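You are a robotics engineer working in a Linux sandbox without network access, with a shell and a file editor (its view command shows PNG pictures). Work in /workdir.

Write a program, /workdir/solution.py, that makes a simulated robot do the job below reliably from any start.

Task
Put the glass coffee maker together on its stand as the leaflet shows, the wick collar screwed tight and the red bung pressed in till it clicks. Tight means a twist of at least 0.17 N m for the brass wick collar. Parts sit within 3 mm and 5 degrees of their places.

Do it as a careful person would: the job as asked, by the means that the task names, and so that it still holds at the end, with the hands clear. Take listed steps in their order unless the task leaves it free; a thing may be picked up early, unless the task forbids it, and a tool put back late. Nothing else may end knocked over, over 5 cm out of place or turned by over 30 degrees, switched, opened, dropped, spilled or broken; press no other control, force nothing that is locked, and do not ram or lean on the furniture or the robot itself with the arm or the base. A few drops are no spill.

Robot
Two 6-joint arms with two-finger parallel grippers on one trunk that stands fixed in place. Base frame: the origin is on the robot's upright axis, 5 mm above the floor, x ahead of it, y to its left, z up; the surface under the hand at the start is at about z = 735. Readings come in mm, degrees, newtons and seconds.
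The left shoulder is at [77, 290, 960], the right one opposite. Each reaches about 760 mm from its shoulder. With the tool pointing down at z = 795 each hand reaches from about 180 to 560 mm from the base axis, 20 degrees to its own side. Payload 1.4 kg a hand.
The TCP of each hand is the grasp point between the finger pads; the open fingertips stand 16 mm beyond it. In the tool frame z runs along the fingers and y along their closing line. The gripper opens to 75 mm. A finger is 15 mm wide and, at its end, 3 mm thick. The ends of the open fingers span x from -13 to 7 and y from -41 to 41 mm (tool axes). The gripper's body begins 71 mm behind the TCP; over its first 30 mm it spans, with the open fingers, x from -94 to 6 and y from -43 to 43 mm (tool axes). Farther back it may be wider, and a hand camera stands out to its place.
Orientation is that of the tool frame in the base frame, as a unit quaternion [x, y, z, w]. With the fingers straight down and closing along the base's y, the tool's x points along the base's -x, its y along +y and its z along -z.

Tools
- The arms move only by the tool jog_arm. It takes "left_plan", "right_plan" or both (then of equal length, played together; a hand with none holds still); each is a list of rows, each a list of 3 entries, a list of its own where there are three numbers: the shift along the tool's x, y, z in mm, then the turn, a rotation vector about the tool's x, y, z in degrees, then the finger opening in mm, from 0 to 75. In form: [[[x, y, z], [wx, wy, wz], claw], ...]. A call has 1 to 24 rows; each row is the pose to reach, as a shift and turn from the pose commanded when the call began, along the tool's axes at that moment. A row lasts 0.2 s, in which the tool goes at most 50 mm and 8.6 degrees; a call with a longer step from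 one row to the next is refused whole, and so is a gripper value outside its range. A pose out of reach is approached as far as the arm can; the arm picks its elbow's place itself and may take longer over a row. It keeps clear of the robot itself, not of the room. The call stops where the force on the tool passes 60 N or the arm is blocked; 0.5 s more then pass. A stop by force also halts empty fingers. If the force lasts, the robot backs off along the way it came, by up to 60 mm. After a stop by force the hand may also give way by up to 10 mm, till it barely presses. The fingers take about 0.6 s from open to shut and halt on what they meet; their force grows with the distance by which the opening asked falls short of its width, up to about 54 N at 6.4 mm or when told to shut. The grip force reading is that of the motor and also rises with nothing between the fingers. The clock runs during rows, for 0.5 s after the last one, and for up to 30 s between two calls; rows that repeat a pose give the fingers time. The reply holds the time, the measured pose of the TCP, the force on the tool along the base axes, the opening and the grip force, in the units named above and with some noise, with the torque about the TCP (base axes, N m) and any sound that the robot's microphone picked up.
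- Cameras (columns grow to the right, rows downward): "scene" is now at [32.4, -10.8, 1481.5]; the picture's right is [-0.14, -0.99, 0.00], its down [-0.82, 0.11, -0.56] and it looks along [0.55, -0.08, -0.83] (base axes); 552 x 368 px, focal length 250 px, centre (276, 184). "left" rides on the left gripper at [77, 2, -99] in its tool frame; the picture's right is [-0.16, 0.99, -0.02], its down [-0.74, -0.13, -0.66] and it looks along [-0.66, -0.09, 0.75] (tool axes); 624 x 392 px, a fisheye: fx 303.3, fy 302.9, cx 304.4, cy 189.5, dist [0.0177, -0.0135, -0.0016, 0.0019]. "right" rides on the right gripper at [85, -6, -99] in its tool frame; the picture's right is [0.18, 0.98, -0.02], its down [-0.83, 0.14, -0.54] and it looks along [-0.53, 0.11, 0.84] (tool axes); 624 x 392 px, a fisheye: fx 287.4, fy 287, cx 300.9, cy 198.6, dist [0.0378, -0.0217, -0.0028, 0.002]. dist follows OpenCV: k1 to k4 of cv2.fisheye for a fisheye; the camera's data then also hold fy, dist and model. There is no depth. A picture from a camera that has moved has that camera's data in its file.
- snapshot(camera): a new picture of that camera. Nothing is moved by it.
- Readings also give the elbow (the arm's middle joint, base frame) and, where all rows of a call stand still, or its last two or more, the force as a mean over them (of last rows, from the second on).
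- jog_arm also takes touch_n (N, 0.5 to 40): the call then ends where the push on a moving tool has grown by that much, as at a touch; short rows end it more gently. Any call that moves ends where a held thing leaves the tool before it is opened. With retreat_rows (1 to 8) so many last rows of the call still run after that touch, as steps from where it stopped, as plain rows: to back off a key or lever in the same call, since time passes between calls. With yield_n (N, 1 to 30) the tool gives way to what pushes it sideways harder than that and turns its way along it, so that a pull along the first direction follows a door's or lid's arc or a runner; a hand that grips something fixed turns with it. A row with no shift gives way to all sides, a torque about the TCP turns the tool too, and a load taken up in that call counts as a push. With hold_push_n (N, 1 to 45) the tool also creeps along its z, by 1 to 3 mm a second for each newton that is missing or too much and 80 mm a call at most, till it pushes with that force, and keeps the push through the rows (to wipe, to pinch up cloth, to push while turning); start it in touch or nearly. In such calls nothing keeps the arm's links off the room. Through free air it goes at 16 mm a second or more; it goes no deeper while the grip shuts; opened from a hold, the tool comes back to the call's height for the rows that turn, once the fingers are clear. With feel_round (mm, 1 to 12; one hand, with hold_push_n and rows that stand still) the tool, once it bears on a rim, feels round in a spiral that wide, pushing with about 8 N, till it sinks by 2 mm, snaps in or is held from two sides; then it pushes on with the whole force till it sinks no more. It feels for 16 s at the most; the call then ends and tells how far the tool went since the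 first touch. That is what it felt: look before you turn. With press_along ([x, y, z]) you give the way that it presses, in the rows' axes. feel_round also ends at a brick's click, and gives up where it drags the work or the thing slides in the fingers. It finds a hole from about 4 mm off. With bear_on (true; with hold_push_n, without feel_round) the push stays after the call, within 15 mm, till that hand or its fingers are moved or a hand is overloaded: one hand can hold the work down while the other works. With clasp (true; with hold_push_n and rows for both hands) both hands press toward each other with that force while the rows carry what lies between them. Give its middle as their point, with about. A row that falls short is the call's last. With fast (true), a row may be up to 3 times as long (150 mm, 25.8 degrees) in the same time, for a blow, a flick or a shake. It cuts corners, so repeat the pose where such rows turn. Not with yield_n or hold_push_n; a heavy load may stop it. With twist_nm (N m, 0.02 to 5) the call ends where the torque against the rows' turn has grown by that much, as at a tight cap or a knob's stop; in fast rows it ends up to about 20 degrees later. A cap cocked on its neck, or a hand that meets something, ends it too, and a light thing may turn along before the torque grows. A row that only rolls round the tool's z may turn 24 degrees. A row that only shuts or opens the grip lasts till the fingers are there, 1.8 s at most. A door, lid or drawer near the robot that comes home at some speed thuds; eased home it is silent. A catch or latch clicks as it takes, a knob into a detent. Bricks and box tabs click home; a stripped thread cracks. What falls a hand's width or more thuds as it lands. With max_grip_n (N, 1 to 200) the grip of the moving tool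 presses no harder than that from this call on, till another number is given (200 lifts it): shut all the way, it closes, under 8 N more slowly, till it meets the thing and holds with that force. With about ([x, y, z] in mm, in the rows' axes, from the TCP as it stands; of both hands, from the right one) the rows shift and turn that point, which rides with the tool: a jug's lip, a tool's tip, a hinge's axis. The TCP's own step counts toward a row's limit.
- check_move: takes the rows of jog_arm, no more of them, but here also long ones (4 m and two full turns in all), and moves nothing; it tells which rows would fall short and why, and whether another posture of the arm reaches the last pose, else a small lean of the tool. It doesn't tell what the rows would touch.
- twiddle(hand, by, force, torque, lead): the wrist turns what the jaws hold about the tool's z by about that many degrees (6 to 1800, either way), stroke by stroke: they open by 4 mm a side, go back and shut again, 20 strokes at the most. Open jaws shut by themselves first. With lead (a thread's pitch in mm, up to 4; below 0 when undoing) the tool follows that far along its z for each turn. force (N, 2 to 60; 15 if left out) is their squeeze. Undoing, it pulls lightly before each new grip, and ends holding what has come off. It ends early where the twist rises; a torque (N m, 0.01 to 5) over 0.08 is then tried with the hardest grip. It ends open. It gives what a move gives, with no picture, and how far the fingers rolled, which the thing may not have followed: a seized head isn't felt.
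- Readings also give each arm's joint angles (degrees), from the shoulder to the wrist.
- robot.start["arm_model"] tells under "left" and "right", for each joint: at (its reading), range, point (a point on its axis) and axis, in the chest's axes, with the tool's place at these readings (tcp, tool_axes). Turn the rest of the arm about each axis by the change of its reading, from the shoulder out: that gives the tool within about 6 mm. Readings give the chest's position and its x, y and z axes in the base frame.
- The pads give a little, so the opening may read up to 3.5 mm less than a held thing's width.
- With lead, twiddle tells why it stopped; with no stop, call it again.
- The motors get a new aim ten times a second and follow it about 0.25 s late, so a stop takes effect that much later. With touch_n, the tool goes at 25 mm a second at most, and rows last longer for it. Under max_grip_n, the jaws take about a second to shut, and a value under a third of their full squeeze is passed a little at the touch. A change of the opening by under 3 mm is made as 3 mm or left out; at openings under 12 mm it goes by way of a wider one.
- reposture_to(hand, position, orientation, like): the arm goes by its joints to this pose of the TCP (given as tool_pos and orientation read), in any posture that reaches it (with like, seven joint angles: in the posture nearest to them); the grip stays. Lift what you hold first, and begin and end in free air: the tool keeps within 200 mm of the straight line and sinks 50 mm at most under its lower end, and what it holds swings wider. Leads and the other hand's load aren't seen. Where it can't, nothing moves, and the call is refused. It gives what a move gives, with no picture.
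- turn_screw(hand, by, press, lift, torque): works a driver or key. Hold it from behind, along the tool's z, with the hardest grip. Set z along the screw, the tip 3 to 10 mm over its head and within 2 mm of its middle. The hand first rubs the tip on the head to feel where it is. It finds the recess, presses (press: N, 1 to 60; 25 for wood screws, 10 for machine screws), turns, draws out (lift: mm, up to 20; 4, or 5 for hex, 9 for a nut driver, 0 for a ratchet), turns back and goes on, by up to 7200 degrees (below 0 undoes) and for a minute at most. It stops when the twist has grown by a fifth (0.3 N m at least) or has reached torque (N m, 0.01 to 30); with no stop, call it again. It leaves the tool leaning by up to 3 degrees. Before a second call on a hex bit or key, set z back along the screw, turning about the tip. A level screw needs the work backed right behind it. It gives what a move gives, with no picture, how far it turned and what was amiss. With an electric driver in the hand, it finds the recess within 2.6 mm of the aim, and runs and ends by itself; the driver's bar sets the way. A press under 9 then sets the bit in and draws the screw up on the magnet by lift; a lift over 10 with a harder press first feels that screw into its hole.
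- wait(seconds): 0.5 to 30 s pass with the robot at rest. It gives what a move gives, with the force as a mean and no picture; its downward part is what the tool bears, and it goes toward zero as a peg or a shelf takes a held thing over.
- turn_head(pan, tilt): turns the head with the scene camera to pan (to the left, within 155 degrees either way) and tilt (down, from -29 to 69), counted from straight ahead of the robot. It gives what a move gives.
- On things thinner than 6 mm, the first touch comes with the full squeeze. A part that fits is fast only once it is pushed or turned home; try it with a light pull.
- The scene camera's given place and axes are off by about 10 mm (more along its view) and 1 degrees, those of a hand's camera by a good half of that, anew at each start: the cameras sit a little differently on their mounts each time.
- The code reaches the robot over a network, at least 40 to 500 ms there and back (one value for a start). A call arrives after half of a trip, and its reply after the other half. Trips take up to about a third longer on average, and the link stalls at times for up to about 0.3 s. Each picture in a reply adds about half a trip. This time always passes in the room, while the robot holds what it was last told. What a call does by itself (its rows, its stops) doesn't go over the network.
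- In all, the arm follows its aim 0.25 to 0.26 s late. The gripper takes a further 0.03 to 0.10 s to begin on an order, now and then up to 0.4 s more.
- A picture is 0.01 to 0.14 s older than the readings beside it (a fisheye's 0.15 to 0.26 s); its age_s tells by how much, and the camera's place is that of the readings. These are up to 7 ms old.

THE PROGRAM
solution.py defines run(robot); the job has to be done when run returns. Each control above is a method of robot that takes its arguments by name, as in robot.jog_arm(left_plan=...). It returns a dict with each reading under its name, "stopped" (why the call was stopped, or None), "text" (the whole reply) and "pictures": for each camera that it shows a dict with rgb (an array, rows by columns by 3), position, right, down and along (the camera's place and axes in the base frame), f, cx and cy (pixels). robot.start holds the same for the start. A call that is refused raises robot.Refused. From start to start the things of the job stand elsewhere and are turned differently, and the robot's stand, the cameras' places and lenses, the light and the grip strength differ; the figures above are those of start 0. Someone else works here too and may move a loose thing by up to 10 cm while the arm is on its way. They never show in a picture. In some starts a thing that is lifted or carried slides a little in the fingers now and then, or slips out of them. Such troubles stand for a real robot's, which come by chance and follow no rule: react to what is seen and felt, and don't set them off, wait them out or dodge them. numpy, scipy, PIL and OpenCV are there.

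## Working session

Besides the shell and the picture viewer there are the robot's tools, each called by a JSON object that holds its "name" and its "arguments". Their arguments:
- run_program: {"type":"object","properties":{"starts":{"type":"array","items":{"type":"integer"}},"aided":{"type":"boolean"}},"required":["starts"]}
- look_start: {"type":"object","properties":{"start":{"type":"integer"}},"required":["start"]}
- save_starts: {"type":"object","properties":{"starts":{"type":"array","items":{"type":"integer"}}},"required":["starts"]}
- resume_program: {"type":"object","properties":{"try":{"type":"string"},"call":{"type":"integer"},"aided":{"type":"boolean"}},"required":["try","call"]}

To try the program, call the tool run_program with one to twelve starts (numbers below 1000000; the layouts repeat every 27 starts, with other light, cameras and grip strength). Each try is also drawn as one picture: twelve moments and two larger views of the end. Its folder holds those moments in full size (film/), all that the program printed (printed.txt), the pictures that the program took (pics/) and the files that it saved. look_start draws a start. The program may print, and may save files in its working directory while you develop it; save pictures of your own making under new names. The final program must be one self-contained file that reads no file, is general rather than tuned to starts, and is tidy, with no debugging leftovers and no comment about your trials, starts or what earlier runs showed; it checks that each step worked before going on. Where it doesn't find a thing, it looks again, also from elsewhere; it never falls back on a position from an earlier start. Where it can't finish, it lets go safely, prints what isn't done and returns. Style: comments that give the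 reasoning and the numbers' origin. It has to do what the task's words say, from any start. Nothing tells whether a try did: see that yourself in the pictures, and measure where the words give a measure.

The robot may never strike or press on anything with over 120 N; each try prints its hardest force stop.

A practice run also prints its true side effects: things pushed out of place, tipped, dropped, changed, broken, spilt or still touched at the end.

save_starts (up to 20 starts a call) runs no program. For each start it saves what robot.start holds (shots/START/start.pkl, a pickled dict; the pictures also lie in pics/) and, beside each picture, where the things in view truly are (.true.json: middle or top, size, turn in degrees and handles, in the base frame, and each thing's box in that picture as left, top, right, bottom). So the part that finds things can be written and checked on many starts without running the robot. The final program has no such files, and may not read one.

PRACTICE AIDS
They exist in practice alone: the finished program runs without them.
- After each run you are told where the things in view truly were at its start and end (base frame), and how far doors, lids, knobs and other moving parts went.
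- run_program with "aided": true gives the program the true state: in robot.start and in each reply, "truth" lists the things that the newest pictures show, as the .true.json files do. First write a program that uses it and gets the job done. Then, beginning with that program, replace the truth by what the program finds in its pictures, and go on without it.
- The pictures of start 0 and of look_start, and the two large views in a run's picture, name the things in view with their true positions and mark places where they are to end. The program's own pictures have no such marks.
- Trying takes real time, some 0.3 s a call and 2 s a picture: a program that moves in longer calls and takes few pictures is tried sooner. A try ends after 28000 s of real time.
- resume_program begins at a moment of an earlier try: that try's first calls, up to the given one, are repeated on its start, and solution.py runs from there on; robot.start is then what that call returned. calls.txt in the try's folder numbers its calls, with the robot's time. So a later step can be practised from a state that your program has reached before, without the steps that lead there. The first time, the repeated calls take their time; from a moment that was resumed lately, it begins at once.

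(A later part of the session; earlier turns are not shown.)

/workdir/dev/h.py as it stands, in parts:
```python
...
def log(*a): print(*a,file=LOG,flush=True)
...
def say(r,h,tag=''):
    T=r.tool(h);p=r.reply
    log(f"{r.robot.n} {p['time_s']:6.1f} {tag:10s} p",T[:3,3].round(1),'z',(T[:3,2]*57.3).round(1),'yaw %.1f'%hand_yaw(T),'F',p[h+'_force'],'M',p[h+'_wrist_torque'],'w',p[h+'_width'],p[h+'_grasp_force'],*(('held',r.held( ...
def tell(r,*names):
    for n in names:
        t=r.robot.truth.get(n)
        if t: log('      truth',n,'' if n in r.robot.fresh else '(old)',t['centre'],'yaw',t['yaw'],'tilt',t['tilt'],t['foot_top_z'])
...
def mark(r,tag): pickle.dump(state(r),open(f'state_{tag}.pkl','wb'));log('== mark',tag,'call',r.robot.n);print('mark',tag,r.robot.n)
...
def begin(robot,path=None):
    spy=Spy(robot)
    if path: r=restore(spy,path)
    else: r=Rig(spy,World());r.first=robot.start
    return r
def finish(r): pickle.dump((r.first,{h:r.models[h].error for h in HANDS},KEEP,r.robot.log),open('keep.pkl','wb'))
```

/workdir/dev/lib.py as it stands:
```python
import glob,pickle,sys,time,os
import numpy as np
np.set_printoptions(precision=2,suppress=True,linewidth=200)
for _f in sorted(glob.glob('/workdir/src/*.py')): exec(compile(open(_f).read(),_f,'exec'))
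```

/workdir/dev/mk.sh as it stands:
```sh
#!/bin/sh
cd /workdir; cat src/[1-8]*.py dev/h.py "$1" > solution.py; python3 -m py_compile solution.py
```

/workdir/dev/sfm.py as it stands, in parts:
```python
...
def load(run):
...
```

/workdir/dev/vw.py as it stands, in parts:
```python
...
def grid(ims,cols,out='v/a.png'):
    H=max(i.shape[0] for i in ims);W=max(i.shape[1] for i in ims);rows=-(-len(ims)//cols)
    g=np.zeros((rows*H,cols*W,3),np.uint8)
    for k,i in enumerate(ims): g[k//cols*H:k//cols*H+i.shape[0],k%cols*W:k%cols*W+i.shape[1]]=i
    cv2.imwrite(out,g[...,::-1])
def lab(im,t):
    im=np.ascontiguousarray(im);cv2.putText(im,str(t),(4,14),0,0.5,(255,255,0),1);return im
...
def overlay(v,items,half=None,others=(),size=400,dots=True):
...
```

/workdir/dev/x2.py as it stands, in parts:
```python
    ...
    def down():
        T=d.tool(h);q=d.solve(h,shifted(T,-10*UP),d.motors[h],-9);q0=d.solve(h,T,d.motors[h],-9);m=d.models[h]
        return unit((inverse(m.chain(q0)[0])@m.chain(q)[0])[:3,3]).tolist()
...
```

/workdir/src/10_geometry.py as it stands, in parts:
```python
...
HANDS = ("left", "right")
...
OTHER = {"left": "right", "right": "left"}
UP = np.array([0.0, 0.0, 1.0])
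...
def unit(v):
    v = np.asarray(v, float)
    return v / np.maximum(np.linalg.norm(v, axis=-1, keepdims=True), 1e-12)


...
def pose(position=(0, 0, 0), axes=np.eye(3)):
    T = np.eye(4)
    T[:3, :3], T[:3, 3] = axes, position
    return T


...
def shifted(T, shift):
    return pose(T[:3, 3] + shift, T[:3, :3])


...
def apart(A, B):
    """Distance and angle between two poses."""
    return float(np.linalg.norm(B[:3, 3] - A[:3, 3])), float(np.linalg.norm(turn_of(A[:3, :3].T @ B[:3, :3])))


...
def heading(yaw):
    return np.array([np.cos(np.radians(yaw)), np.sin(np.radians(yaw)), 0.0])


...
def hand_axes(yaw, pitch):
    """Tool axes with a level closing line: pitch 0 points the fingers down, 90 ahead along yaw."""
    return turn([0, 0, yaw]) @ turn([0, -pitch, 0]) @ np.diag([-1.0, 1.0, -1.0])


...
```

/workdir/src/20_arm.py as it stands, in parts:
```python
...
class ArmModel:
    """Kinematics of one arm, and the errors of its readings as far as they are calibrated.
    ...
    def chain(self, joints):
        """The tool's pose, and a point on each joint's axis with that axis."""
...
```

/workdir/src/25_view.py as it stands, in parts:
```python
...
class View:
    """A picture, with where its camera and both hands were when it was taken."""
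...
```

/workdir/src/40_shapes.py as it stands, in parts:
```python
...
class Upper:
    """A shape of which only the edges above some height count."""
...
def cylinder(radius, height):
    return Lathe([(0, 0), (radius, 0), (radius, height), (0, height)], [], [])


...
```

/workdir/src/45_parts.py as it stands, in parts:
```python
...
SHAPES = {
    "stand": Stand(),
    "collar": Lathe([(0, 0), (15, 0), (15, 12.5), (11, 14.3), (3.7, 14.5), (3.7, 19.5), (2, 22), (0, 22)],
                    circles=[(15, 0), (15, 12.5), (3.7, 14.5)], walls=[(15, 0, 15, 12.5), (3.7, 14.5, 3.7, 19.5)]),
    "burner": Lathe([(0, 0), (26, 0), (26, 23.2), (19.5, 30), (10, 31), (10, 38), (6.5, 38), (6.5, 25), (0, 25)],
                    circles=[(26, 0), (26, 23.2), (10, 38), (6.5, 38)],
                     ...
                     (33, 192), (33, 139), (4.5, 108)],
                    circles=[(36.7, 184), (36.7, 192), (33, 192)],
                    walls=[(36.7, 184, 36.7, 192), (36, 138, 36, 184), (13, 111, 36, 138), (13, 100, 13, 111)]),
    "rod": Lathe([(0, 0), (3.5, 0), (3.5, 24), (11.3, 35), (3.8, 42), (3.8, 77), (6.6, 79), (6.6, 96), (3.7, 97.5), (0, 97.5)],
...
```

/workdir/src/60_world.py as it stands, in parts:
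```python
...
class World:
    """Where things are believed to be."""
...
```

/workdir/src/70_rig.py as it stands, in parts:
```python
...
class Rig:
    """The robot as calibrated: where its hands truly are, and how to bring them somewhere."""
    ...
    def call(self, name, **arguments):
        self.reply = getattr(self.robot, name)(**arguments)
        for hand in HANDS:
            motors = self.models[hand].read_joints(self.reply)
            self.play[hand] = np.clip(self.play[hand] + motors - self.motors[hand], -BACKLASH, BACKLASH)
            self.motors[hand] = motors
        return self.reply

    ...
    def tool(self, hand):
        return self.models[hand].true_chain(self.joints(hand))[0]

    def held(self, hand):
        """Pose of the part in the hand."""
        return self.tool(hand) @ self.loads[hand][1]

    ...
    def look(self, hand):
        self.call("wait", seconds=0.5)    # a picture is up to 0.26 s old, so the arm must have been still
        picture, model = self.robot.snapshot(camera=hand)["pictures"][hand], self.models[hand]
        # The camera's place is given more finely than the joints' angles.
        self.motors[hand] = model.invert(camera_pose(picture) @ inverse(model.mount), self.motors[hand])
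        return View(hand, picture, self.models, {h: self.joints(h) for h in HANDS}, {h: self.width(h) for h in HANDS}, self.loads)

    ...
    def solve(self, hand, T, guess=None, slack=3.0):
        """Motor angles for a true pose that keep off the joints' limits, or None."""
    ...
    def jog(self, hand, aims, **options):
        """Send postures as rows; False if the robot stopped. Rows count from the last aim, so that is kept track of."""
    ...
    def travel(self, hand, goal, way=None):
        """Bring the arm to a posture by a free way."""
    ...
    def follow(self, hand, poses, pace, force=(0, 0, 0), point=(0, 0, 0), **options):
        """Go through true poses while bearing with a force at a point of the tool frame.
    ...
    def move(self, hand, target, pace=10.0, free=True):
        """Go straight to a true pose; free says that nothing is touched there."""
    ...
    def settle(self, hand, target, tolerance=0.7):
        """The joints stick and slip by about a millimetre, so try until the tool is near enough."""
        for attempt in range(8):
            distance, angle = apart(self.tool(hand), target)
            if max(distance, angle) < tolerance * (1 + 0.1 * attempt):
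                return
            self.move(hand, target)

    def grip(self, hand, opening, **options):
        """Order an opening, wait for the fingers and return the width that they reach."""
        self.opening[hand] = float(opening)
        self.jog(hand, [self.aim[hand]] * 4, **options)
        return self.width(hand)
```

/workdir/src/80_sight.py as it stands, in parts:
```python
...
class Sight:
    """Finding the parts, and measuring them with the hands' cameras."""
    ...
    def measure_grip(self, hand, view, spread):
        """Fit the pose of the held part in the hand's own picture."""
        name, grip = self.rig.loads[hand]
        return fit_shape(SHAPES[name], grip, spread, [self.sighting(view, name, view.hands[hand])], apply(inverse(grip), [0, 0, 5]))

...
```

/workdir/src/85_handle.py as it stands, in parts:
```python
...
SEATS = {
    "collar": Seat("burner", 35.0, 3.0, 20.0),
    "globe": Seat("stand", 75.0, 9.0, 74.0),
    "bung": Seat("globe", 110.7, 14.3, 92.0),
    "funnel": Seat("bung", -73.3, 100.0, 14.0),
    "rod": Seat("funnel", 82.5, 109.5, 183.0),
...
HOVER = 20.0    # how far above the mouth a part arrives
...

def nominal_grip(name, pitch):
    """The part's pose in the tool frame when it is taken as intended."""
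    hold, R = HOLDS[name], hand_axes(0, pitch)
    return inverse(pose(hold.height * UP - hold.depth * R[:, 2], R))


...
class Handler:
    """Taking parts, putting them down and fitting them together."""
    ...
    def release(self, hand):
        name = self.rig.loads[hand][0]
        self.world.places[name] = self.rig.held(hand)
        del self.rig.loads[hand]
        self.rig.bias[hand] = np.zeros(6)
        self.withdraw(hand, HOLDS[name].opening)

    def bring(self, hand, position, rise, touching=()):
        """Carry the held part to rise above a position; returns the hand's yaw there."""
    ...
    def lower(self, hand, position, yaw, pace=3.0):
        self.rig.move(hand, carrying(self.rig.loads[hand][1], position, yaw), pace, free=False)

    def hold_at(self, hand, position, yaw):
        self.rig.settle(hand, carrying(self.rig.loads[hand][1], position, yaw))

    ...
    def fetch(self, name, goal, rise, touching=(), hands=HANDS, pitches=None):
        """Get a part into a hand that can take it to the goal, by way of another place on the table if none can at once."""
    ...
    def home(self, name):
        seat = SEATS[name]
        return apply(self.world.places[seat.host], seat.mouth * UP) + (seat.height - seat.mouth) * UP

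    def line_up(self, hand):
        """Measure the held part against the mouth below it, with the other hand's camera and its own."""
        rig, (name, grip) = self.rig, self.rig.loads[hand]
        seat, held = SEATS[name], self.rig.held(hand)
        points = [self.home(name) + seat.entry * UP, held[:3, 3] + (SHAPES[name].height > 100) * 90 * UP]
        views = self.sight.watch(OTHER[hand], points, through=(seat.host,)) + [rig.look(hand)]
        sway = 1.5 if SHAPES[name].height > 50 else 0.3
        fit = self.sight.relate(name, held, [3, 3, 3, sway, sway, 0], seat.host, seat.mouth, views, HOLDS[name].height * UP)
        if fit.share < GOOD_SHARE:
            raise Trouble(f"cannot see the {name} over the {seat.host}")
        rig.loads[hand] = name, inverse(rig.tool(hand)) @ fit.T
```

```bash
cd /workdir && sed -i 's/^GOOD_SHARE, ENOUGH_EDGES = 0.42, 25 .*/GOOD_SHARE, ENOUGH_EDGES = 0.33, 25       # a part in place shows half of its edges or more, a bare table a tenth/' src/80_sight.py && cat > dev/x9.py <<'E'
def run(robot):
    r=begin(robot,'/workdir/runs/018_start5/state_pressed.pkl');S=Sight(r);H=Handler(r,S);w=r.world
    try:
        w.places['bung']=pose(H.home('bung'))
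        n='funnel';seat=SEATS[n];h=H.fetch(n,H.home(n),seat.entry+HOVER,(seat.host,));say(r,h);mark(r,'picked')
        v=r.look(h);tell(r,n);S.measure_grip(h,v,[2,1,2,3,3,0])
        yaw=H.bring(h,H.home(n),seat.entry+HOVER,(seat.host,));H.hold_at(h,H.home(n)+(seat.entry+8)*UP,yaw);say(r,h);mark(r,'over')
        H.line_up(h);tell(r,n,'bung');log(r.held(h),H.home(n))
    finally: finish(r)
E
dev/mk.sh dev/x9.py
```

```text
(no output)
```

{"name": "resume_program", "arguments": {"try": "018_start5", "call": 226, "aided": true}}

```text
start 5: the program crashed; ended at 353 s after 22 calls; force stops 0; side effects: balloon funnel is still touched; picture: runs/019_start5/film.png
truly, at the start (base frame, mm): coffee maker stand middle [481.0, -97.0, 777.0], turned -100.0 degrees; copper spirit burner middle [474.0, 51.0, 751.0], turned -88.0 degrees; glass globe middle [563.0, 192.0, 795.0], turned -85.0 degrees; glass funnel middle [538.0, -348.0, 843.0], turned -92.0 degrees; blue filter rod middle [541.0, -258.0, 798.0], turned -92.0 degrees; black funnel lid middle [352.0, -208.0, 750.0], turned -114.0 degrees; brass wick collar middle [395.0, 153.0, 743.0], turned -114.0 degrees; red rubber bung middle [463.0, 165.0, 746.0], turned -101.0 degrees
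truly, at the end (base frame, mm): coffee maker stand middle [481.0, -97.0, 777.0], turned -100.0 degrees; copper spirit burner middle [474.0, 51.0, 751.0], turned -88.0 degrees; glass globe middle [493.0, -98.0, 871.0], turned -124.0 degrees; glass funnel middle [534.0, -347.0, 955.0], turned -92.0 degrees; blue filter rod middle [541.0, -258.0, 798.0], turned -92.0 degrees; black funnel lid middle [352.0, -208.0, 750.0], turned -114.0 degrees; brass wick collar middle [395.0, 153.0, 743.0], turned -114.0 degrees; red rubber bung middle [493.0, -98.0, 932.0], turned -125.0 degrees
mark picked 246
Traceback (most recent call last):
  File "solution.py", line 1612, in run
    yaw=H.bring(h,H.home(n),seat.entry+HOVER,(seat.host,));H.hold_at(h,H.home(n)+(seat.entry+8)*UP,yaw);say(r,h);mark(r,'over')
  File "solution.py", line 1578, in g
    return f(s,*a,**k)
  File "solution.py", line 1484, in bring
    raise Trouble(f"no room to put the {name} down")
<run_path>.Trouble: no room to put the funnel down
```

```bash
cd /workdir && cat runs/019_start5/dbg.txt; ls runs/019_start5/pics; cat > dev/kv.py <<'E'
exec(open('/workdir/dev/vw.py').read())
def keep(run):
    first,E,K,L=pickle.load(open(f'runs/{run}/keep.pkl','rb'));M={h:ArmModel(first,h) for h in HANDS}
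    for h in HANDS: M[h].error[:]=E[h]
    V={k[1]:View(k[2],k[3],M,k[4],k[5],k[6]) for k in K if k[0]=='view'}
    return M,V,[k for k in K if k[0]=='fit'],L
def showfits(run,sel=None,out='v/a.png',cols=4,size=380,half=None,dots=True):
    M,V,F,L=keep(run);ims=[]
    for i,f in enumerate(F):
        if sel is not None and i not in sel and i-len(F) not in sel: continue
        _,n,level,start,spread,pivot,T,S=f;sh=SHAPES[n.strip('^')];sh2=Upper(sh,level) if level else sh
        if level: sh2.radius=sh.radius
        for no,fr,o in S:
            if no in V: ims.append(lab(overlay(V[no],[(sh2,fr@T)],half,[(SHAPES[a],b) for a,b in o],size,dots),f'{i} {n} v{no}'))
    grid(ims,cols,out)
def rig_of(path):
    d=pickle.load(open(path,'rb'));w=World();r=Rig(type('R0',(),dict(start=d['start'])),w);r.reply=d['reply']
    for h in HANDS: r.models[h].error[:]=d['err'][h]
    for k,v in d['rig'].items(): setattr(r,k,v)
    w.table,w.places,w.loose=d['table'],d['places'],d['loose'];w.fixtures=[(cylinder(a,b),T) for a,b,T in d['fixtures']];w.clutter=None if d['clutter'] is None else cKDTree(d['clutter'])
    S=Sight(r);return r,S,Handler(r,S)
if __name__=='__main__' and len(sys.argv)>1: showfits(sys.argv[1],[int(a) for a in sys.argv[2:]] or None)
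E
python3 dev/kv.py 019_start5
```

```text
226 325s >fetch funnel [498.5 -99.7 836.3] 120.0 ('bung',)
226 325s >pick funnel Plan(score=34.0, hand='right', pitch=70) ('bung',)
     fit funnel   [230] d [ 2.8 -0.1  1.2] rot [-0.  0. -0.] share 0.72 n 308
     fit funnel   [236] d [-0.2  1.   0.9] rot [-0. -0. -0.] share 0.63 n 374
     fit funnel   [244] d [ 0.7 -0.  -1.3] rot [ 0.1 -0.5 -0.2] share 0.58 n 372
246  351.9            p [ 542.2 -348.3 1006. ] z [ 53.1  -5.4 -20.7] yaw -5.8 F [1.0, -0.5, 0.7] M [0.0, 0.06, 0.05] w 72.8 25.8 held [ 541.4 -348.3  851.4]
== mark picked call 246
      truth funnel  [534.0, -347.0, 955.0] yaw -92.0 tilt 1 [858.0, 1051.0]
     fit funnel   [248] d [ 2.9  0.2 -2.3] rot [-0.1  0.6  0.3] share 0.62 n 374
248 353s >bring right [498.5 -99.7 836.3] 120.0 ('bung',)
261_right.json
261_right.png
265_right.json
265_right.png
271_right.json
271_right.png
280_right.json
280_right.png
284_right.json
284_right.png
```

View /workdir/v/a.png

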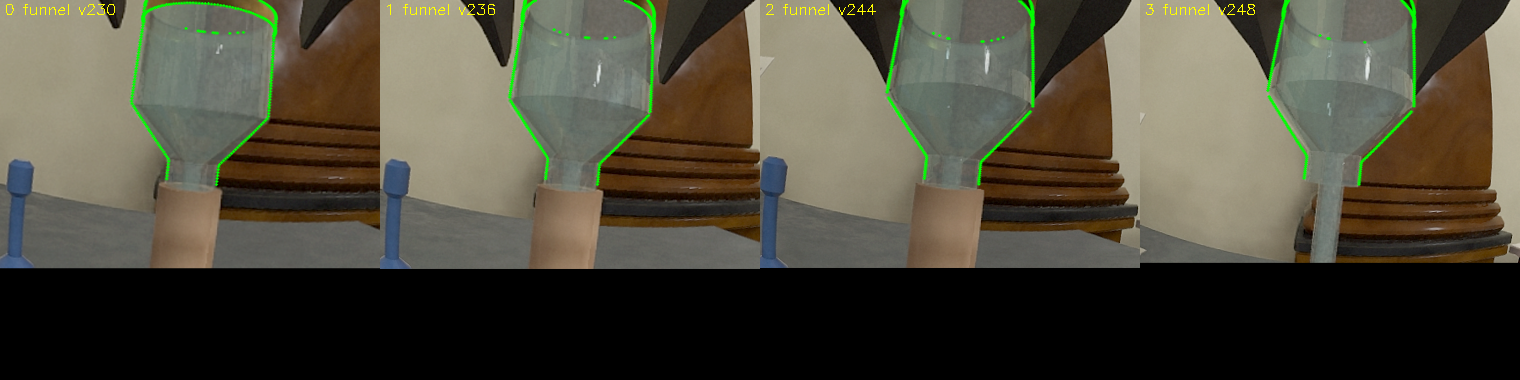

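```bash
cd /workdir && python3 - <<'E'
import re
p='src/45_parts.py';s=open(p).read()
s=s.replace("""circles=[(36.7, 184), (36.7, 192), (33, 192)],
                    walls=[(36.7, 184, 36.7, 192), (36, 138, 36, 184), (13, 111, 36, 138), (13, 100, 13, 111)]),""","""circles=[(6.5, 0), (36.7, 184), (36.7, 192), (33, 192)],
                    walls=[(36.7, 184, 36.7, 192), (36, 138, 36, 184), (13, 111, 36, 138), (13, 100, 13, 111), (6.5, 0, 6.5, 100)]),""")
open(p,'w').write(s)
p='src/85_handle.py';s=open(p).read()
s=s.replace('''def nominal_grip(name, pitch):''','''def hosts(name):
    """The parts that bear this one when it is home, from the top down."""
    return (SEATS[name].host, *hosts(SEATS[name].host)) if name in SEATS else ()


def nominal_grip(name, pitch):''')
s=s.replace("through=(seat.host,))","through=hosts(name))")
open(p,'w').write(s)
E
cat > dev/x9.py <<'E'
def run(robot):
    r=begin(robot,'/workdir/runs/019_start5/state_picked.pkl');S=Sight(r);H=Handler(r,S);w=r.world
    try:
        n='funnel';seat=SEATS[n];h='right'
        yaw=H.bring(h,H.home(n),seat.entry+HOVER,hosts(n));H.hold_at(h,H.home(n)+(seat.entry+8)*UP,yaw);say(r,h);mark(r,'over')
        H.line_up(h);tell(r,n,'bung');log(r.held(h),H.home(n))
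        H.hold_at(h,H.home(n)+(seat.entry+3)*UP,yaw);say(r,h);r.look(OTHER[h]);tell(r,n,'bung');mark(r,'lined')
        for z in (seat.entry-8,seat.entry-30,40,10,-2):
            H.lower(h,H.home(n)+z*UP,yaw,3);say(r,h)
        r.look(OTHER[h]);tell(r,n,'bung','globe')
        H.release(h);r.look(h);tell(r,n,'bung','globe');mark(r,'funnel')
    finally: finish(r)
E
dev/mk.sh dev/x9.py
```

```text
(no output)
```

{"name": "resume_program", "arguments": {"try": "019_start5", "call": 246, "aided": true}}

```text
start 5: the program ran to its end; ended at 398 s after 32 calls; force stops 0; side effects: none; picture: runs/020_start5/film.png
truly, at the start (base frame, mm): coffee maker stand middle [481.0, -97.0, 777.0], turned -100.0 degrees; copper spirit burner middle [474.0, 51.0, 751.0], turned -88.0 degrees; glass globe middle [563.0, 192.0, 795.0], turned -85.0 degrees; glass funnel middle [538.0, -348.0, 843.0], turned -92.0 degrees; blue filter rod middle [541.0, -258.0, 798.0], turned -92.0 degrees; black funnel lid middle [352.0, -208.0, 750.0], turned -114.0 degrees; brass wick collar middle [395.0, 153.0, 743.0], turned -114.0 degrees; red rubber bung middle [463.0, 165.0, 746.0], turned -101.0 degrees
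truly, at the end (base frame, mm): coffee maker stand middle [481.0, -97.0, 777.0], turned -100.0 degrees; copper spirit burner middle [474.0, 51.0, 751.0], turned -88.0 degrees; glass globe middle [493.0, -99.0, 871.0], turned -124.0 degrees; glass funnel middle [493.0, -99.0, 941.0], turned -63.0 degrees; blue filter rod middle [541.0, -258.0, 798.0], turned -92.0 degrees; black funnel lid middle [352.0, -208.0, 750.0], turned -114.0 degrees; brass wick collar middle [395.0, 153.0, 743.0], turned -114.0 degrees; red rubber bung middle [493.0, -99.0, 932.0], turned -125.0 degrees; leaflet middle [735.0, 159.0, 865.0], turned -89.0 degrees
mark over 254
mark lined 267
mark funnel 278
```

```bash
cd /workdir && cat runs/020_start5/dbg.txt; python3 dev/kv.py 020_start5
```

```text
246 352s >bring right [498.5 -99.7 836.3] 120.0 ('bung', 'globe', 'stand')
254  363.2            p [ 495.8 -100.5 1099.7] z [ 49.   22.5 -19.3] yaw 24.7 F [1.8, 0.8, -1.3] M [0.07, -0.11, -0.07] w 72.8 26.2 held [498.8 -99.2 945.2]
== mark over call 254
254 363s >line_up right
254 363s >watch left
     fit ^bung    [258] d [-0.5  1.8  0.9] rot [-0.  0.  0.] share 0.79 n 126
     fit ^bung    [261] d [-1.   1.2  0.5] rot [-0. -0. -0.] share 0.87 n 63
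     fit ^bung    [263] d [0. 0. 0.] rot [0. 0. 0.] share 0.00 n 0
     fit funnel   [258, 261] d [-5.1  0.2 -1.9] rot [-0.5  0.2 -0. ] share 0.49 n 584
      truth funnel  [487.0, -98.0, 1047.0] yaw -61.0 tilt 0 [951.0, 1144.0]
      truth bung  [493.0, -98.0, 932.0] yaw -125.0 tilt 0 [918.0, 945.0]
[[   0.86   -0.51   -0.    493.34]
 [   0.51    0.86    0.01 -100.23]
 [  -0.     -0.01    1.    943.28]
 [   0.      0.      0.      1.  ]] [498.45 -99.66 836.31]
265  379.6            p [ 500.7 -100.5 1095.4] z [ 49.   22.4 -19.6] yaw 24.5 F [0.6, -0.5, -1.5] M [0.01, 0.02, 0.02] w 72.8 25.6 held [ 497.6 -100.2  939.4]
      truth funnel  [492.0, -99.0, 1043.0] yaw -61.0 tilt 0 [947.0, 1139.0]
      truth bung  [493.0, -98.0, 932.0] yaw -125.0 tilt 0 [918.0, 945.0]
== mark lined call 267
267 381s >lower right [498.5 -99.7 928.3] 24.55904996419288 3
268  382.3            p [ 500.6 -100.7 1086.8] z [ 49.2  22.4 -19. ] yaw 24.4 F [6.8, 3.1, 2.6] M [-0.03, 0.11, 0.03] w 72.8 25.7 held [498.8 -99.7 930.7]
268 382s >lower right [498.5 -99.7 906.3] 24.55904996419288 3
269  384.6            p [ 501.4 -100.2 1061.6] z [ 49.1  22.4 -19.2] yaw 24.4 F [-1.2, -1.3, 1.0] M [-0.04, 0.11, 0.08] w 72.8 26.2 held [499.2 -99.3 905.6]
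269 385s >lower right [498.5 -99.7 876.3] 24.55904996419288 3
270  387.4            p [ 501.2 -100.6 1033.4] z [ 49.1  22.5 -19.1] yaw 24.5 F [-0.9, -0.3, 0.0] M [0.0, 0.02, 0.0] w 72.8 25.3 held [499.1 -99.5 877.3]
270 387s >lower right [498.5 -99.7 846.3] 24.55904996419288 3
271  390.2            p [ 501.3 -100.9 1002.3] z [ 49.   22.6 -19.2] yaw 24.6 F [-0.8, 0.4, -0.4] M [0.02, 0.09, 0.02] w 72.8 25.8 held [499.  -99.7 846.3]
271 390s >lower right [498.5 -99.7 834.3] 24.55904996419288 3
272  391.7            p [502.2 -99.9 994. ] z [ 49.2  22.6 -18.8] yaw 24.6 F [-2.4, -2.3, -1.6] M [0.05, 0.05, -0.06] w 72.8 25.3 held [501.1 -99.  838. ]
      truth funnel  [495.0, -99.0, 942.0] yaw -61.0 tilt 1 [846.0, 1038.0]
      truth bung  [495.0, -98.0, 932.0] yaw -125.0 tilt 1 [918.0, 946.0]
      truth globe  [494.0, -99.0, 871.0] yaw -124.0 tilt 1 [808.0, 934.0]
274 393s >release right
      truth funnel  [493.0, -99.0, 941.0] yaw -63.0 tilt 0 [845.0, 1037.0]
      truth bung  [493.0, -99.0, 932.0] yaw -125.0 tilt 0 [918.0, 945.0]
      truth globe  [493.0, -99.0, 871.0] yaw -124.0 tilt 0 [808.0, 933.0]
== mark funnel call 278
```

View /workdir/v/a.png

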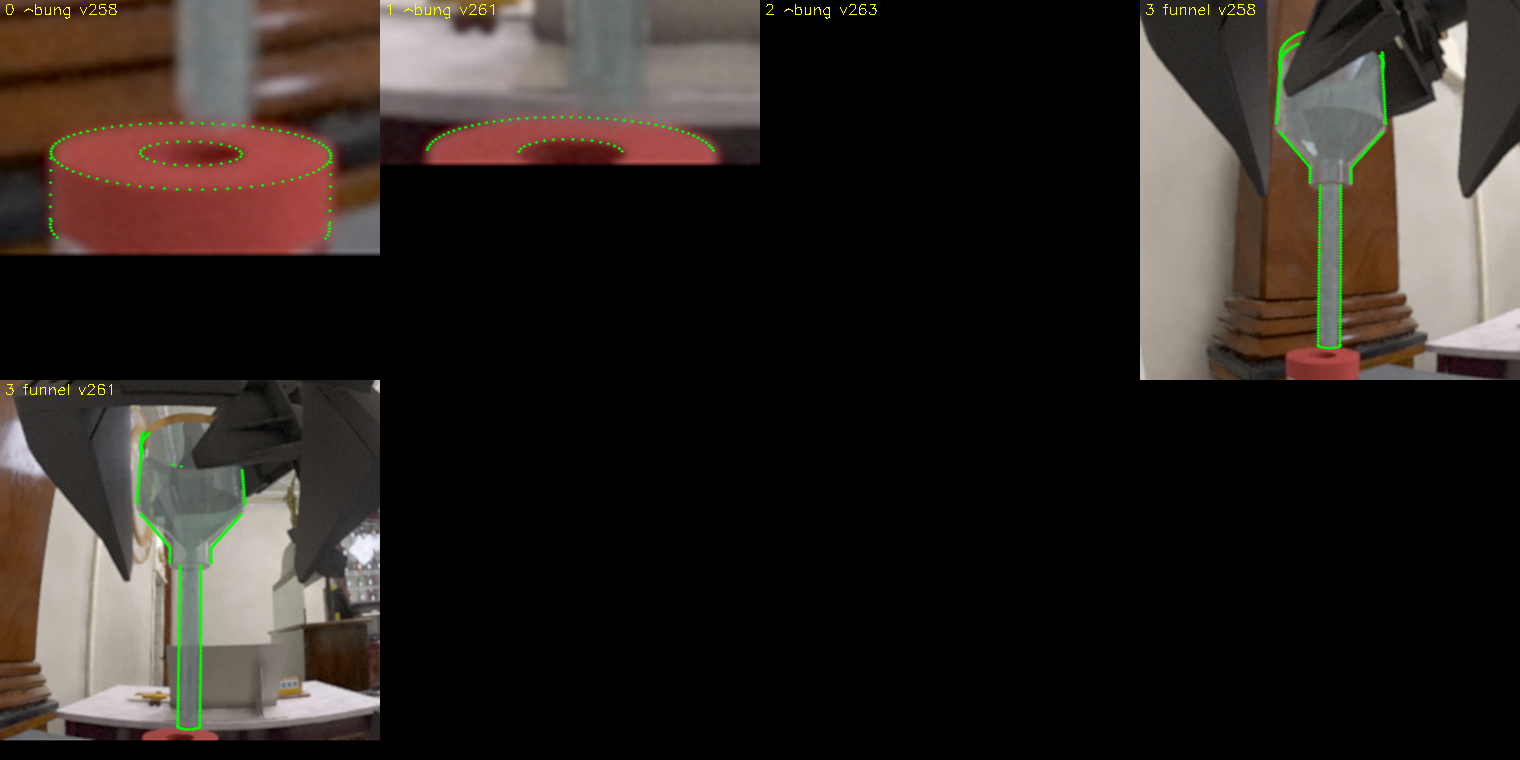

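```bash
cd /workdir && cat > dev/x10.py <<'E'
def run(robot):
    r=begin(robot,'/workdir/runs/016_start5/state_survey.pkl');S=Sight(r);H=Handler(r,S);w=r.world
    try:
        h='left';m=r.models[h];r.grip(h,26,max_grip_n=200);tip=np.array([5.5,0,14.2])
        for pitch,reach,step in ((0,465,4),(45,470,4),(25,570,4),(45,470,1.5)):
            top=m.base+reach*heading(8)+w.table*UP;R=hand_axes(8,pitch);G=pose(top-R@tip,R)
            log('=====',pitch,reach,step)
            r.travel(h,r.solve(h,shifted(G,25*UP),slack=0));r.settle(h,shifted(G,5*UP));r.move(h,shifted(G,-3*UP),2,free=False);G=r.tool(h)
            for F in [8,16]+list(np.arange(20,57,step)):
                last=r.aim[h];ok=r.follow(h,[G],12,-F*UP,tip)
                if not ok: log('STOP',F,r.reply['text'][:600]);break
                log('F',F,'off',np.round(apart(m.chain(r.aim[h])[0],m.chain(r.motors[h])[0]),1),'lag',(r.aim[h]-r.motors[h]).round(1),r.reply[h+'_force'],(r.tool(h)[:3,3]-G[:3,3]).round(1))
            r.follow(h,[G],12);r.move(h,shifted(G,30*UP));r.move(h,shifted(G,35*UP))
    finally: finish(r)
E
dev/mk.sh dev/x10.py
```

```text
(no output)
```

{"name": "resume_program", "arguments": {"try": "016_start5", "call": 72}}

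```text
start 5: the program ran to its end; ended at 187 s after 81 calls; force stops 0; side effects: none; picture: runs/021_start5/film.png
truly, at the start (base frame, mm): coffee maker stand middle [481.0, -97.0, 777.0], turned -100.0 degrees; copper spirit burner middle [474.0, 51.0, 751.0], turned -88.0 degrees; glass globe middle [563.0, 192.0, 795.0], turned -85.0 degrees; glass funnel middle [538.0, -348.0, 843.0], turned -92.0 degrees; blue filter rod middle [541.0, -258.0, 798.0], turned -92.0 degrees; black funnel lid middle [352.0, -208.0, 750.0], turned -114.0 degrees; brass wick collar middle [395.0, 153.0, 743.0], turned -114.0 degrees; red rubber bung middle [463.0, 165.0, 746.0], turned -101.0 degrees
truly, at the end (base frame, mm): coffee maker stand middle [481.0, -97.0, 777.0], turned -100.0 degrees; copper spirit burner middle [474.0, 51.0, 751.0], turned -88.0 degrees; glass globe middle [563.0, 192.0, 795.0], turned -85.0 degrees; glass funnel middle [538.0, -348.0, 843.0], turned -92.0 degrees; blue filter rod middle [541.0, -258.0, 798.0], turned -92.0 degrees; black funnel lid middle [352.0, -208.0, 750.0], turned -114.0 degrees; brass wick collar middle [395.0, 153.0, 743.0], turned -114.0 degrees; red rubber bung middle [463.0, 165.0, 746.0], turned -101.0 degrees; leaflet middle [737.0, 159.0, 865.0], turned -89.0 degrees
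```

```bash
cd /workdir && cut -c1-420 runs/021_start5/dbg.txt
```

```text
===== 0 465 4
F 8 off [38.3  2. ] lag [-0.   3.9  1.1 -3.1  0.2 -0.1] [5.0, 0.3, 11.3] [-0.2  0.4 -0.5]
F 16 off [59.5  3. ] lag [-0.1  6.3  1.5 -4.8  0.  -0.3] [6.8, 0.9, 17.3] [-0.3 -1.3 -1.4]
F 20 off [75.6  3.7] lag [-0.1  7.2  3.4 -6.9  0.  -0.3] [-4.9, -0.6, 22.5] [-1.  -0.8 -2.2]
F 24 off [85.2  4.2] lag [-0.2  8.5  3.  -7.3  0.  -0.3] [-0.9, -0.9, 25.4] [-1.  -0.3 -2.8]
F 28 off [96.3  4.9] lag [-0.2  9.9  2.7 -7.7  0.  -0.3] [-0.9, -0.2, 29.0] [-1.3 -0.4 -3.5]
F 32 off [104.9   4.6] lag [-0.2 10.1  4.3 -9.8 -0.1 -0.3] [2.5, -0.2, 30.8] [-4.6 -0.5 -8. ]
F 36 off [118.5   5.4] lag [ -0.2  11.7   4.3 -10.6   0.   -0.3] [-0.7, -1.0, 36.0] [-5.3 -0.9 -9.6]
F 40 off [129.9   5.6] lag [ -0.2  12.1   6.1 -12.7   0.   -0.3] [-6.5, -1.7, 38.8] [ -6.   -0.9 -10.1]
F 44 off [144.6   6.5] lag [ -0.3  13.7   6.5 -13.6   0.   -0.3] [-5.1, -1.9, 42.1] [ -6.1  -0.9 -10.7]
F 48 off [157.7   7.6] lag [ -0.1  15.6   5.7 -13.8   0.   -0.3] [5.4, -0.1, 47.7] [ -6.   -0.9 -11.1]
F 52 off [169.3   7.9] lag [ -0.2  16.2   7.2 -15.5   0.   -0.3] [-5.1, -1.9, 49.8] [ -6.2  -0.9 -11.5]
F 56 off [183.5   8.7] lag [ -0.1  17.8   7.3 -16.4   0.2  -0.3] [-6.8, -2.6, 54.7] [ -6.9  -1.4 -12.4]
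===== 45 470 4
F 8 off [59.2 10.3] lag [0.2 2.9 1.4 6.  0.1 0.1] [0.8, -0.9, 7.6] [-1.7 -0.8 -0.4]
F 16 off [115.8  20.3] lag [ 0.3  5.5  3.  11.8  0.2  0. ] [-1.7, -0.4, 16.1] [-4.6 -0.7 -2.4]
F 20 off [141.2  25.2] lag [-0.1  6.8  3.6 14.8  0.1 -0.3] [-2.2, 1.4, 22.3] [-7.7 -1.9 -4.5]
F 24 off [164.8  29.8] lag [ 0.   7.7  4.4 17.8  0.2 -0.2] [-2.0, 0.1, 23.9] [-10.9  -2.2  -8.9]
F 28 off [187.4  34.7] lag [-0.1  8.5  4.8 21.4  0.2 -0.3] [3.0, 1.2, 25.5] [-12.   -2.1  -9.2]
   ! 111 {'stopped': 'stopped in row 3 (left hand): the arm was blocked (hand on something outside); the commanded pose is now the measured one'}
STOP 32 time_s: 138.2
left_tool_pos: [522.4, 361.8, 743.3]
left_orientation: [-0.075, 0.924, 0.028, 0.373]
left_force: [-1.4, -0.3, 1.3]
left_wrist_torque: [0.05, -0.08, 0.02]
left_width: 26.2
left_grasp_force: 0.1
left_joint angles: [-7.4, 41.3, 0.0, 119.5, -24.7, 91.1, 1.6]
left_elbow: [253.0, 325.1, 1158.0]
right_tool_pos: [251.6, -451.0, 1021.8]
right_orientation: [-0.086, 0.971, 0.013, 0.221]
right_force: [-0.1, -0.1, 0.0]
right_wrist_torque: [0.02, -0.04, -0.01]
right_width: 75.0
right_grasp_force: 0.1
right_joint angles: [-44.0, -14.6, 0.0, 107.8, 70.5, 70.0, -51.3]
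right_elbow: [26.0, -268.0, 
===== 25 570 4
F 8 off [81.9  9.9] lag [0.3 5.8 3.2 0.9 0.7 0.1] [0.9, -1.0, 15.8] [-6.2 -0.2 -9.4]
F 16 off [124.8  16.9] lag [ 0.2  8.3  4.9  3.7  0.4 -0.3] [-4.5, -0.4, 22.5] [ -7.9  -0.8 -10.9]
F 20 off [145.9  20.3] lag [ 0.1  9.7  5.8  4.8  0.5 -0.3] [-3.1, -0.2, 26.9] [-10.6  -1.4 -13.7]
F 24 off [163.5  23.5] lag [ 0.1 10.9  6.2  6.4  0.5 -0.3] [-4.6, -1.9, 29.4] [-14.2  -1.4 -19.8]
F 28 off [186.2  27.2] lag [ 0.1 12.3  7.5  7.4  0.6 -0.3] [-8.8, -0.6, 33.6] [-15.2  -1.8 -20.6]
   ! 130 {'stopped': 'stopped in row 3 (left hand): the arm was blocked (hand on something outside); the commanded pose is now the measured one'}
STOP 32 time_s: 160.0
left_tool_pos: [622.2, 375.7, 752.4]
left_orientation: [-0.081, 0.977, 0.018, 0.196]
left_force: [-9.9, -1.5, 2.8]
left_wrist_torque: [0.01, -0.05, -0.02]
left_width: 26.2
left_grasp_force: 0.0
left_joint angles: [-7.5, 70.8, 0.0, 45.7, 40.8, 91.0, 1.7]
left_elbow: [327.2, 334.9, 1047.1]
right_tool_pos: [251.6, -451.0, 1021.8]
right_orientation: [-0.086, 0.971, 0.012, 0.221]
right_force: [0.7, -1.2, -0.6]
right_wrist_torque: [0.01, -0.03, 0.0]
right_width: 75.0
right_grasp_force: 0.0
right_joint angles: [-44.0, -14.6, 0.0, 107.8, 70.5, 70.0, -51.3]
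right_elbow: [26.0, -268.0, 121
===== 45 470 1.5
F 8 off [74.7 11. ] lag [-0.1  5.6  1.6  3.7  0.8  0. ] [1.1, -1.7, 7.6] [-1.7 -0.3 -1. ]
F 16 off [130.2  21.4] lag [-0.1  8.3  2.9 10.1  1.   0.3] [-1.5, 0.2, 16.6] [-4.9 -1.4 -2.7]
F 20.0 off [155.   26.6] lag [-0.   9.7  3.1 13.8  1.1  0.3] [-2.2, 0.4, 20.1] [-8.1 -2.  -4.9]
F 21.5 off [165.3  28.4] lag [-0.2 10.2  3.4 14.8  1.   0.3] [-0.1, -0.7, 21.3] [-8.5 -1.7 -4.9]
F 23.0 off [174.8  30.5] lag [-0.2 10.6  3.5 16.3  1.   0.3] [-3.2, 0.4, 20.8] [-9.3 -1.8 -5.6]
F 24.5 off [181.6  31.8] lag [-0.1 10.7  4.  17.1  1.   0.2] [-0.5, -0.4, 22.0] [-11.4  -1.7  -9.2]
F 26.0 off [188.   33.3] lag [-0.2 10.7  4.2 18.3  1.   0.2] [2.6, 0.1, 20.7] [-11.4  -1.7  -8.4]
F 27.5 off [197.   35.1] lag [-0.1 11.1  4.6 19.3  1.   0.3] [0.1, 0.0, 22.2] [-12.1  -2.   -9.6]
F 29.0 off [206.9  36.7] lag [-0.  11.6  5.2 19.9  1.   0.3] [1.4, -0.7, 24.2] [-12.4  -1.9  -9.8]
F 30.5 off [216.6  38.9] lag [-0.  12.2  5.2 21.5  1.1  0.3] [4.6, -0.4, 26.1] [-12.8  -1.9  -9.6]
   ! 150 {'stopped': 'stopped in row 1 (left hand): the arm was blocked (hand on something outside); the commanded pose is now the measured one'}
STOP 32.0 time_s: 182.5
left_tool_pos: [523.2, 360.3, 745.0]
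left_orientation: [-0.069, 0.921, 0.025, 0.383]
left_force: [-1.6, -1.1, 2.9]
left_wrist_torque: [0.03, 0.08, 0.02]
left_width: 26.2
left_grasp_force: 0.1
left_joint angles: [-7.3, 41.1, 0.0, 120.4, -26.6, 90.5, 1.0]
left_elbow: [251.9, 325.0, 1158.8]
right_tool_pos: [251.6, -450.9, 1021.8]
right_orientation: [-0.087, 0.971, 0.012, 0.221]
right_force: [-0.2, 0.2, 0.5]
right_wrist_torque: [-0.01, 0.0, 0.0]
right_width: 75.0
right_grasp_force: 0.1
right_joint angles: [-44.0, -14.6, 0.0, 107.8, 70.5, 70.0, -51.3]
right_elbow: [26.0, -268.0, 1215.
```

```bash
cd /workdir && cat > dev/x10.py <<'E'
def run(robot):
    r=begin(robot,'/workdir/runs/016_start5/state_survey.pkl');S=Sight(r);H=Handler(r,S);w=r.world
    try:
        h='left';m=r.models[h];r.grip(h,26,max_grip_n=200);tip=np.array([5.5,0,14.2])
        for pitch,reach,mode in ((25,570,'push'),(25,570,'jump'),(25,570,'yield'),(25,570,'twist')):
            top=m.base+reach*heading(8)+w.table*UP;R=hand_axes(8,pitch);G=pose(top-R@tip,R)
            log('=====',pitch,reach,mode)
            r.travel(h,r.solve(h,shifted(G,25*UP),slack=0));r.settle(h,shifted(G,5*UP));r.move(h,shifted(G,-3*UP),2,free=False);G=r.tool(h)
            def show(F): log('F',F,'off',np.round(apart(m.chain(r.aim[h])[0],m.chain(r.motors[h])[0]),1),'lag',(r.aim[h]-r.motors[h]).round(1),r.reply[h+'_force'],(r.tool(h)[:3,3]-G[:3,3]).round(1),r.reply['time_s'])
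            for F in [8,16,22,26]:
                ok=r.follow(h,[G],12,-F*UP,tip);show(F)
            A=m.chain(r.aim[h])[0];d=A[:3,:3].T@unit([-.2,0,-1])
            if mode=='push':
                for k in range(2):
                    ok=r.jog(h,[r.aim[h]]*14,hold_push_n=45,press_along=d.tolist());show('push')
                    log([l for l in r.reply['text'].split('\n') if not l.startswith(('left_','right_','chest','head'))])
                    if not ok: break
            elif mode=='jump':
                p=r.call('jog_arm',left_plan=[[(48*d).tolist(),[0,0,0],26]]);show('jump')
            elif mode=='yield':
                p=r.call('jog_arm',left_plan=[[(12*k*d).tolist(),[0,0,0],26] for k in range(1,7)],yield_n=30);show('yield')
            else:
                p=r.call('jog_arm',left_plan=[[(12*k*d).tolist(),[0,0,0],26] for k in range(1,7)],hold_push_n=45,press_along=[0,1,0]);show('side')
            for k in range(3):
                if r.reply[h+'_force'][2]>6:
                    f=r.reply[h+'_force'][2];r.call('jog_arm',left_plan=[[(-12*k*d).tolist(),[0,0,0],26] for k in range(1,2+int(f/3))]);show('back')
            r.aim[h]=r.motors[h];r.aim_unsure[h]=True
            r.move(h,shifted(G,30*UP));r.move(h,shifted(G,35*UP))
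    finally: finish(r)
E
dev/mk.sh dev/x10.py
```

```text
(no output)
```

{"name": "resume_program", "arguments": {"try": "016_start5", "call": 72}}

```text
start 5: the program crashed; ended at 150 s after 39 calls; force stops 0; side effects: none; picture: runs/022_start5/film.png
truly, at the start (base frame, mm): coffee maker stand middle [481.0, -97.0, 777.0], turned -100.0 degrees; copper spirit burner middle [474.0, 51.0, 751.0], turned -88.0 degrees; glass globe middle [563.0, 192.0, 795.0], turned -85.0 degrees; glass funnel middle [538.0, -348.0, 843.0], turned -92.0 degrees; blue filter rod middle [541.0, -258.0, 798.0], turned -92.0 degrees; black funnel lid middle [352.0, -208.0, 750.0], turned -114.0 degrees; brass wick collar middle [395.0, 153.0, 743.0], turned -114.0 degrees; red rubber bung middle [463.0, 165.0, 746.0], turned -101.0 degrees
truly, at the end (base frame, mm): coffee maker stand middle [481.0, -97.0, 777.0], turned -100.0 degrees; copper spirit burner middle [474.0, 51.0, 751.0], turned -88.0 degrees; glass globe middle [563.0, 192.0, 795.0], turned -85.0 degrees; glass funnel middle [538.0, -348.0, 843.0], turned -92.0 degrees; blue filter rod middle [541.0, -258.0, 798.0], turned -92.0 degrees; black funnel lid middle [352.0, -208.0, 750.0], turned -114.0 degrees; brass wick collar middle [395.0, 153.0, 743.0], turned -114.0 degrees; red rubber bung middle [463.0, 165.0, 746.0], turned -101.0 degrees; leaflet middle [744.0, 158.0, 865.0], turned -91.0 degrees
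Traceback (most recent call last):
  File "solution.py", line 1618, in run
    r.travel(h,r.solve(h,shifted(G,25*UP),slack=0));r.settle(h,shifted(G,5*UP));r.move(h,shifted(G,-3*UP),2,free=False);G=r.tool(h)
    ~~~~~~~~^^^^^^^^^^^^^^^^^^^^^^^^^^^^^^^^^^^^^^^
  File "solution.py", line 1065, in travel
    raise Trouble(f"the {hand} arm did not get through")
<run_path>.Trouble: the left arm did not get through
```

```bash
cd /workdir && cut -c1-520 runs/022_start5/dbg.txt
```

```text
===== 25 570 push
F 8 off [66.3  8.7] lag [-0.2  5.3  1.   2.4  0.2 -0. ] [-11.0, -2.2, 12.8] [-3.  -1.2 -4.3] 104.5
F 16 off [113.7  16.1] lag [-0.1  8.3  2.7  5.1 -0.2 -0.3] [1.5, 0.5, 19.7] [-4.5 -1.2 -5.3] 106.0
F 22 off [140.1  20.2] lag [-0.3  9.7  4.4  6.1 -0.2 -0.3] [0.0, -0.8, 24.0] [-7.7 -1.5 -8.3] 107.2
F 26 off [159.4  23.6] lag [-0.2 11.1  4.7  7.8 -0.1 -0.3] [3.6, -0.2, 27.0] [-10.5  -1.7 -12.6] 108.3
F push off [157.1  22.5] lag [-0.2  8.9  8.5  5.1 -0.1 -0.3] [-10.1, -3.4, 45.6] [-10.5  -1.6 -16.2] 111.7
['time_s: 111.7', "left joints allow a turn about the tool's z of: [120.0, -120.0]"]
F push off [156.9  22. ] lag [-0.2  8.1 10.3  3.6 -0.1 -0.3] [-13.0, -3.2, 49.3] [-10.7  -1.5 -16.5] 115.1
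['time_s: 115.1', "left joints allow a turn about the tool's z of: [120.0, -120.0]"]
F back off [136.2   0.3] lag [ -0.4   8.9  13.8 -22.4   0.   -0.3] [-5.7, -1.0, 0.2] [-99.3 -14.1   5.6] 119.0
===== 25 570 jump
F 8 off [72.8  9.6] lag [-0.3  5.7  1.3  2.6 -0.3 -0. ] [4.0, 0.6, 8.2] [-1.   0.2 -1.6] 134.3
F 16 off [119.2  16.8] lag [-0.3  8.6  2.9  5.2  0.1  0.2] [1.7, 0.2, 17.6] [-3.2  0.1 -3.3] 135.9
F 22 off [151.3  21.8] lag [-0.2 10.8  4.1  6.9  0.1  0.3] [1.1, 0.9, 22.7] [-6.8 -0.5 -6.6] 137.2
F 26 off [172.1  25.2] lag [-0.1 12.3  4.7  8.1  0.1  0.3] [-2.7, -0.1, 25.8] [-7.9 -1.8 -8.7] 138.2
F jump off [168.8  24.3] lag [ 0.1 10.4  7.7  6.2  0.1  0.3] [-14.3, -0.9, 39.8] [ -8.2  -1.4 -13.7] 139.0
F back off [144.4   2.5] lag [ -0.3  12.5   9.  -19.    0.    0.1] [-9.5, -1.6, 1.7] [-98.7 -15.9   7.4] 142.3
===== 25 570 yield
```

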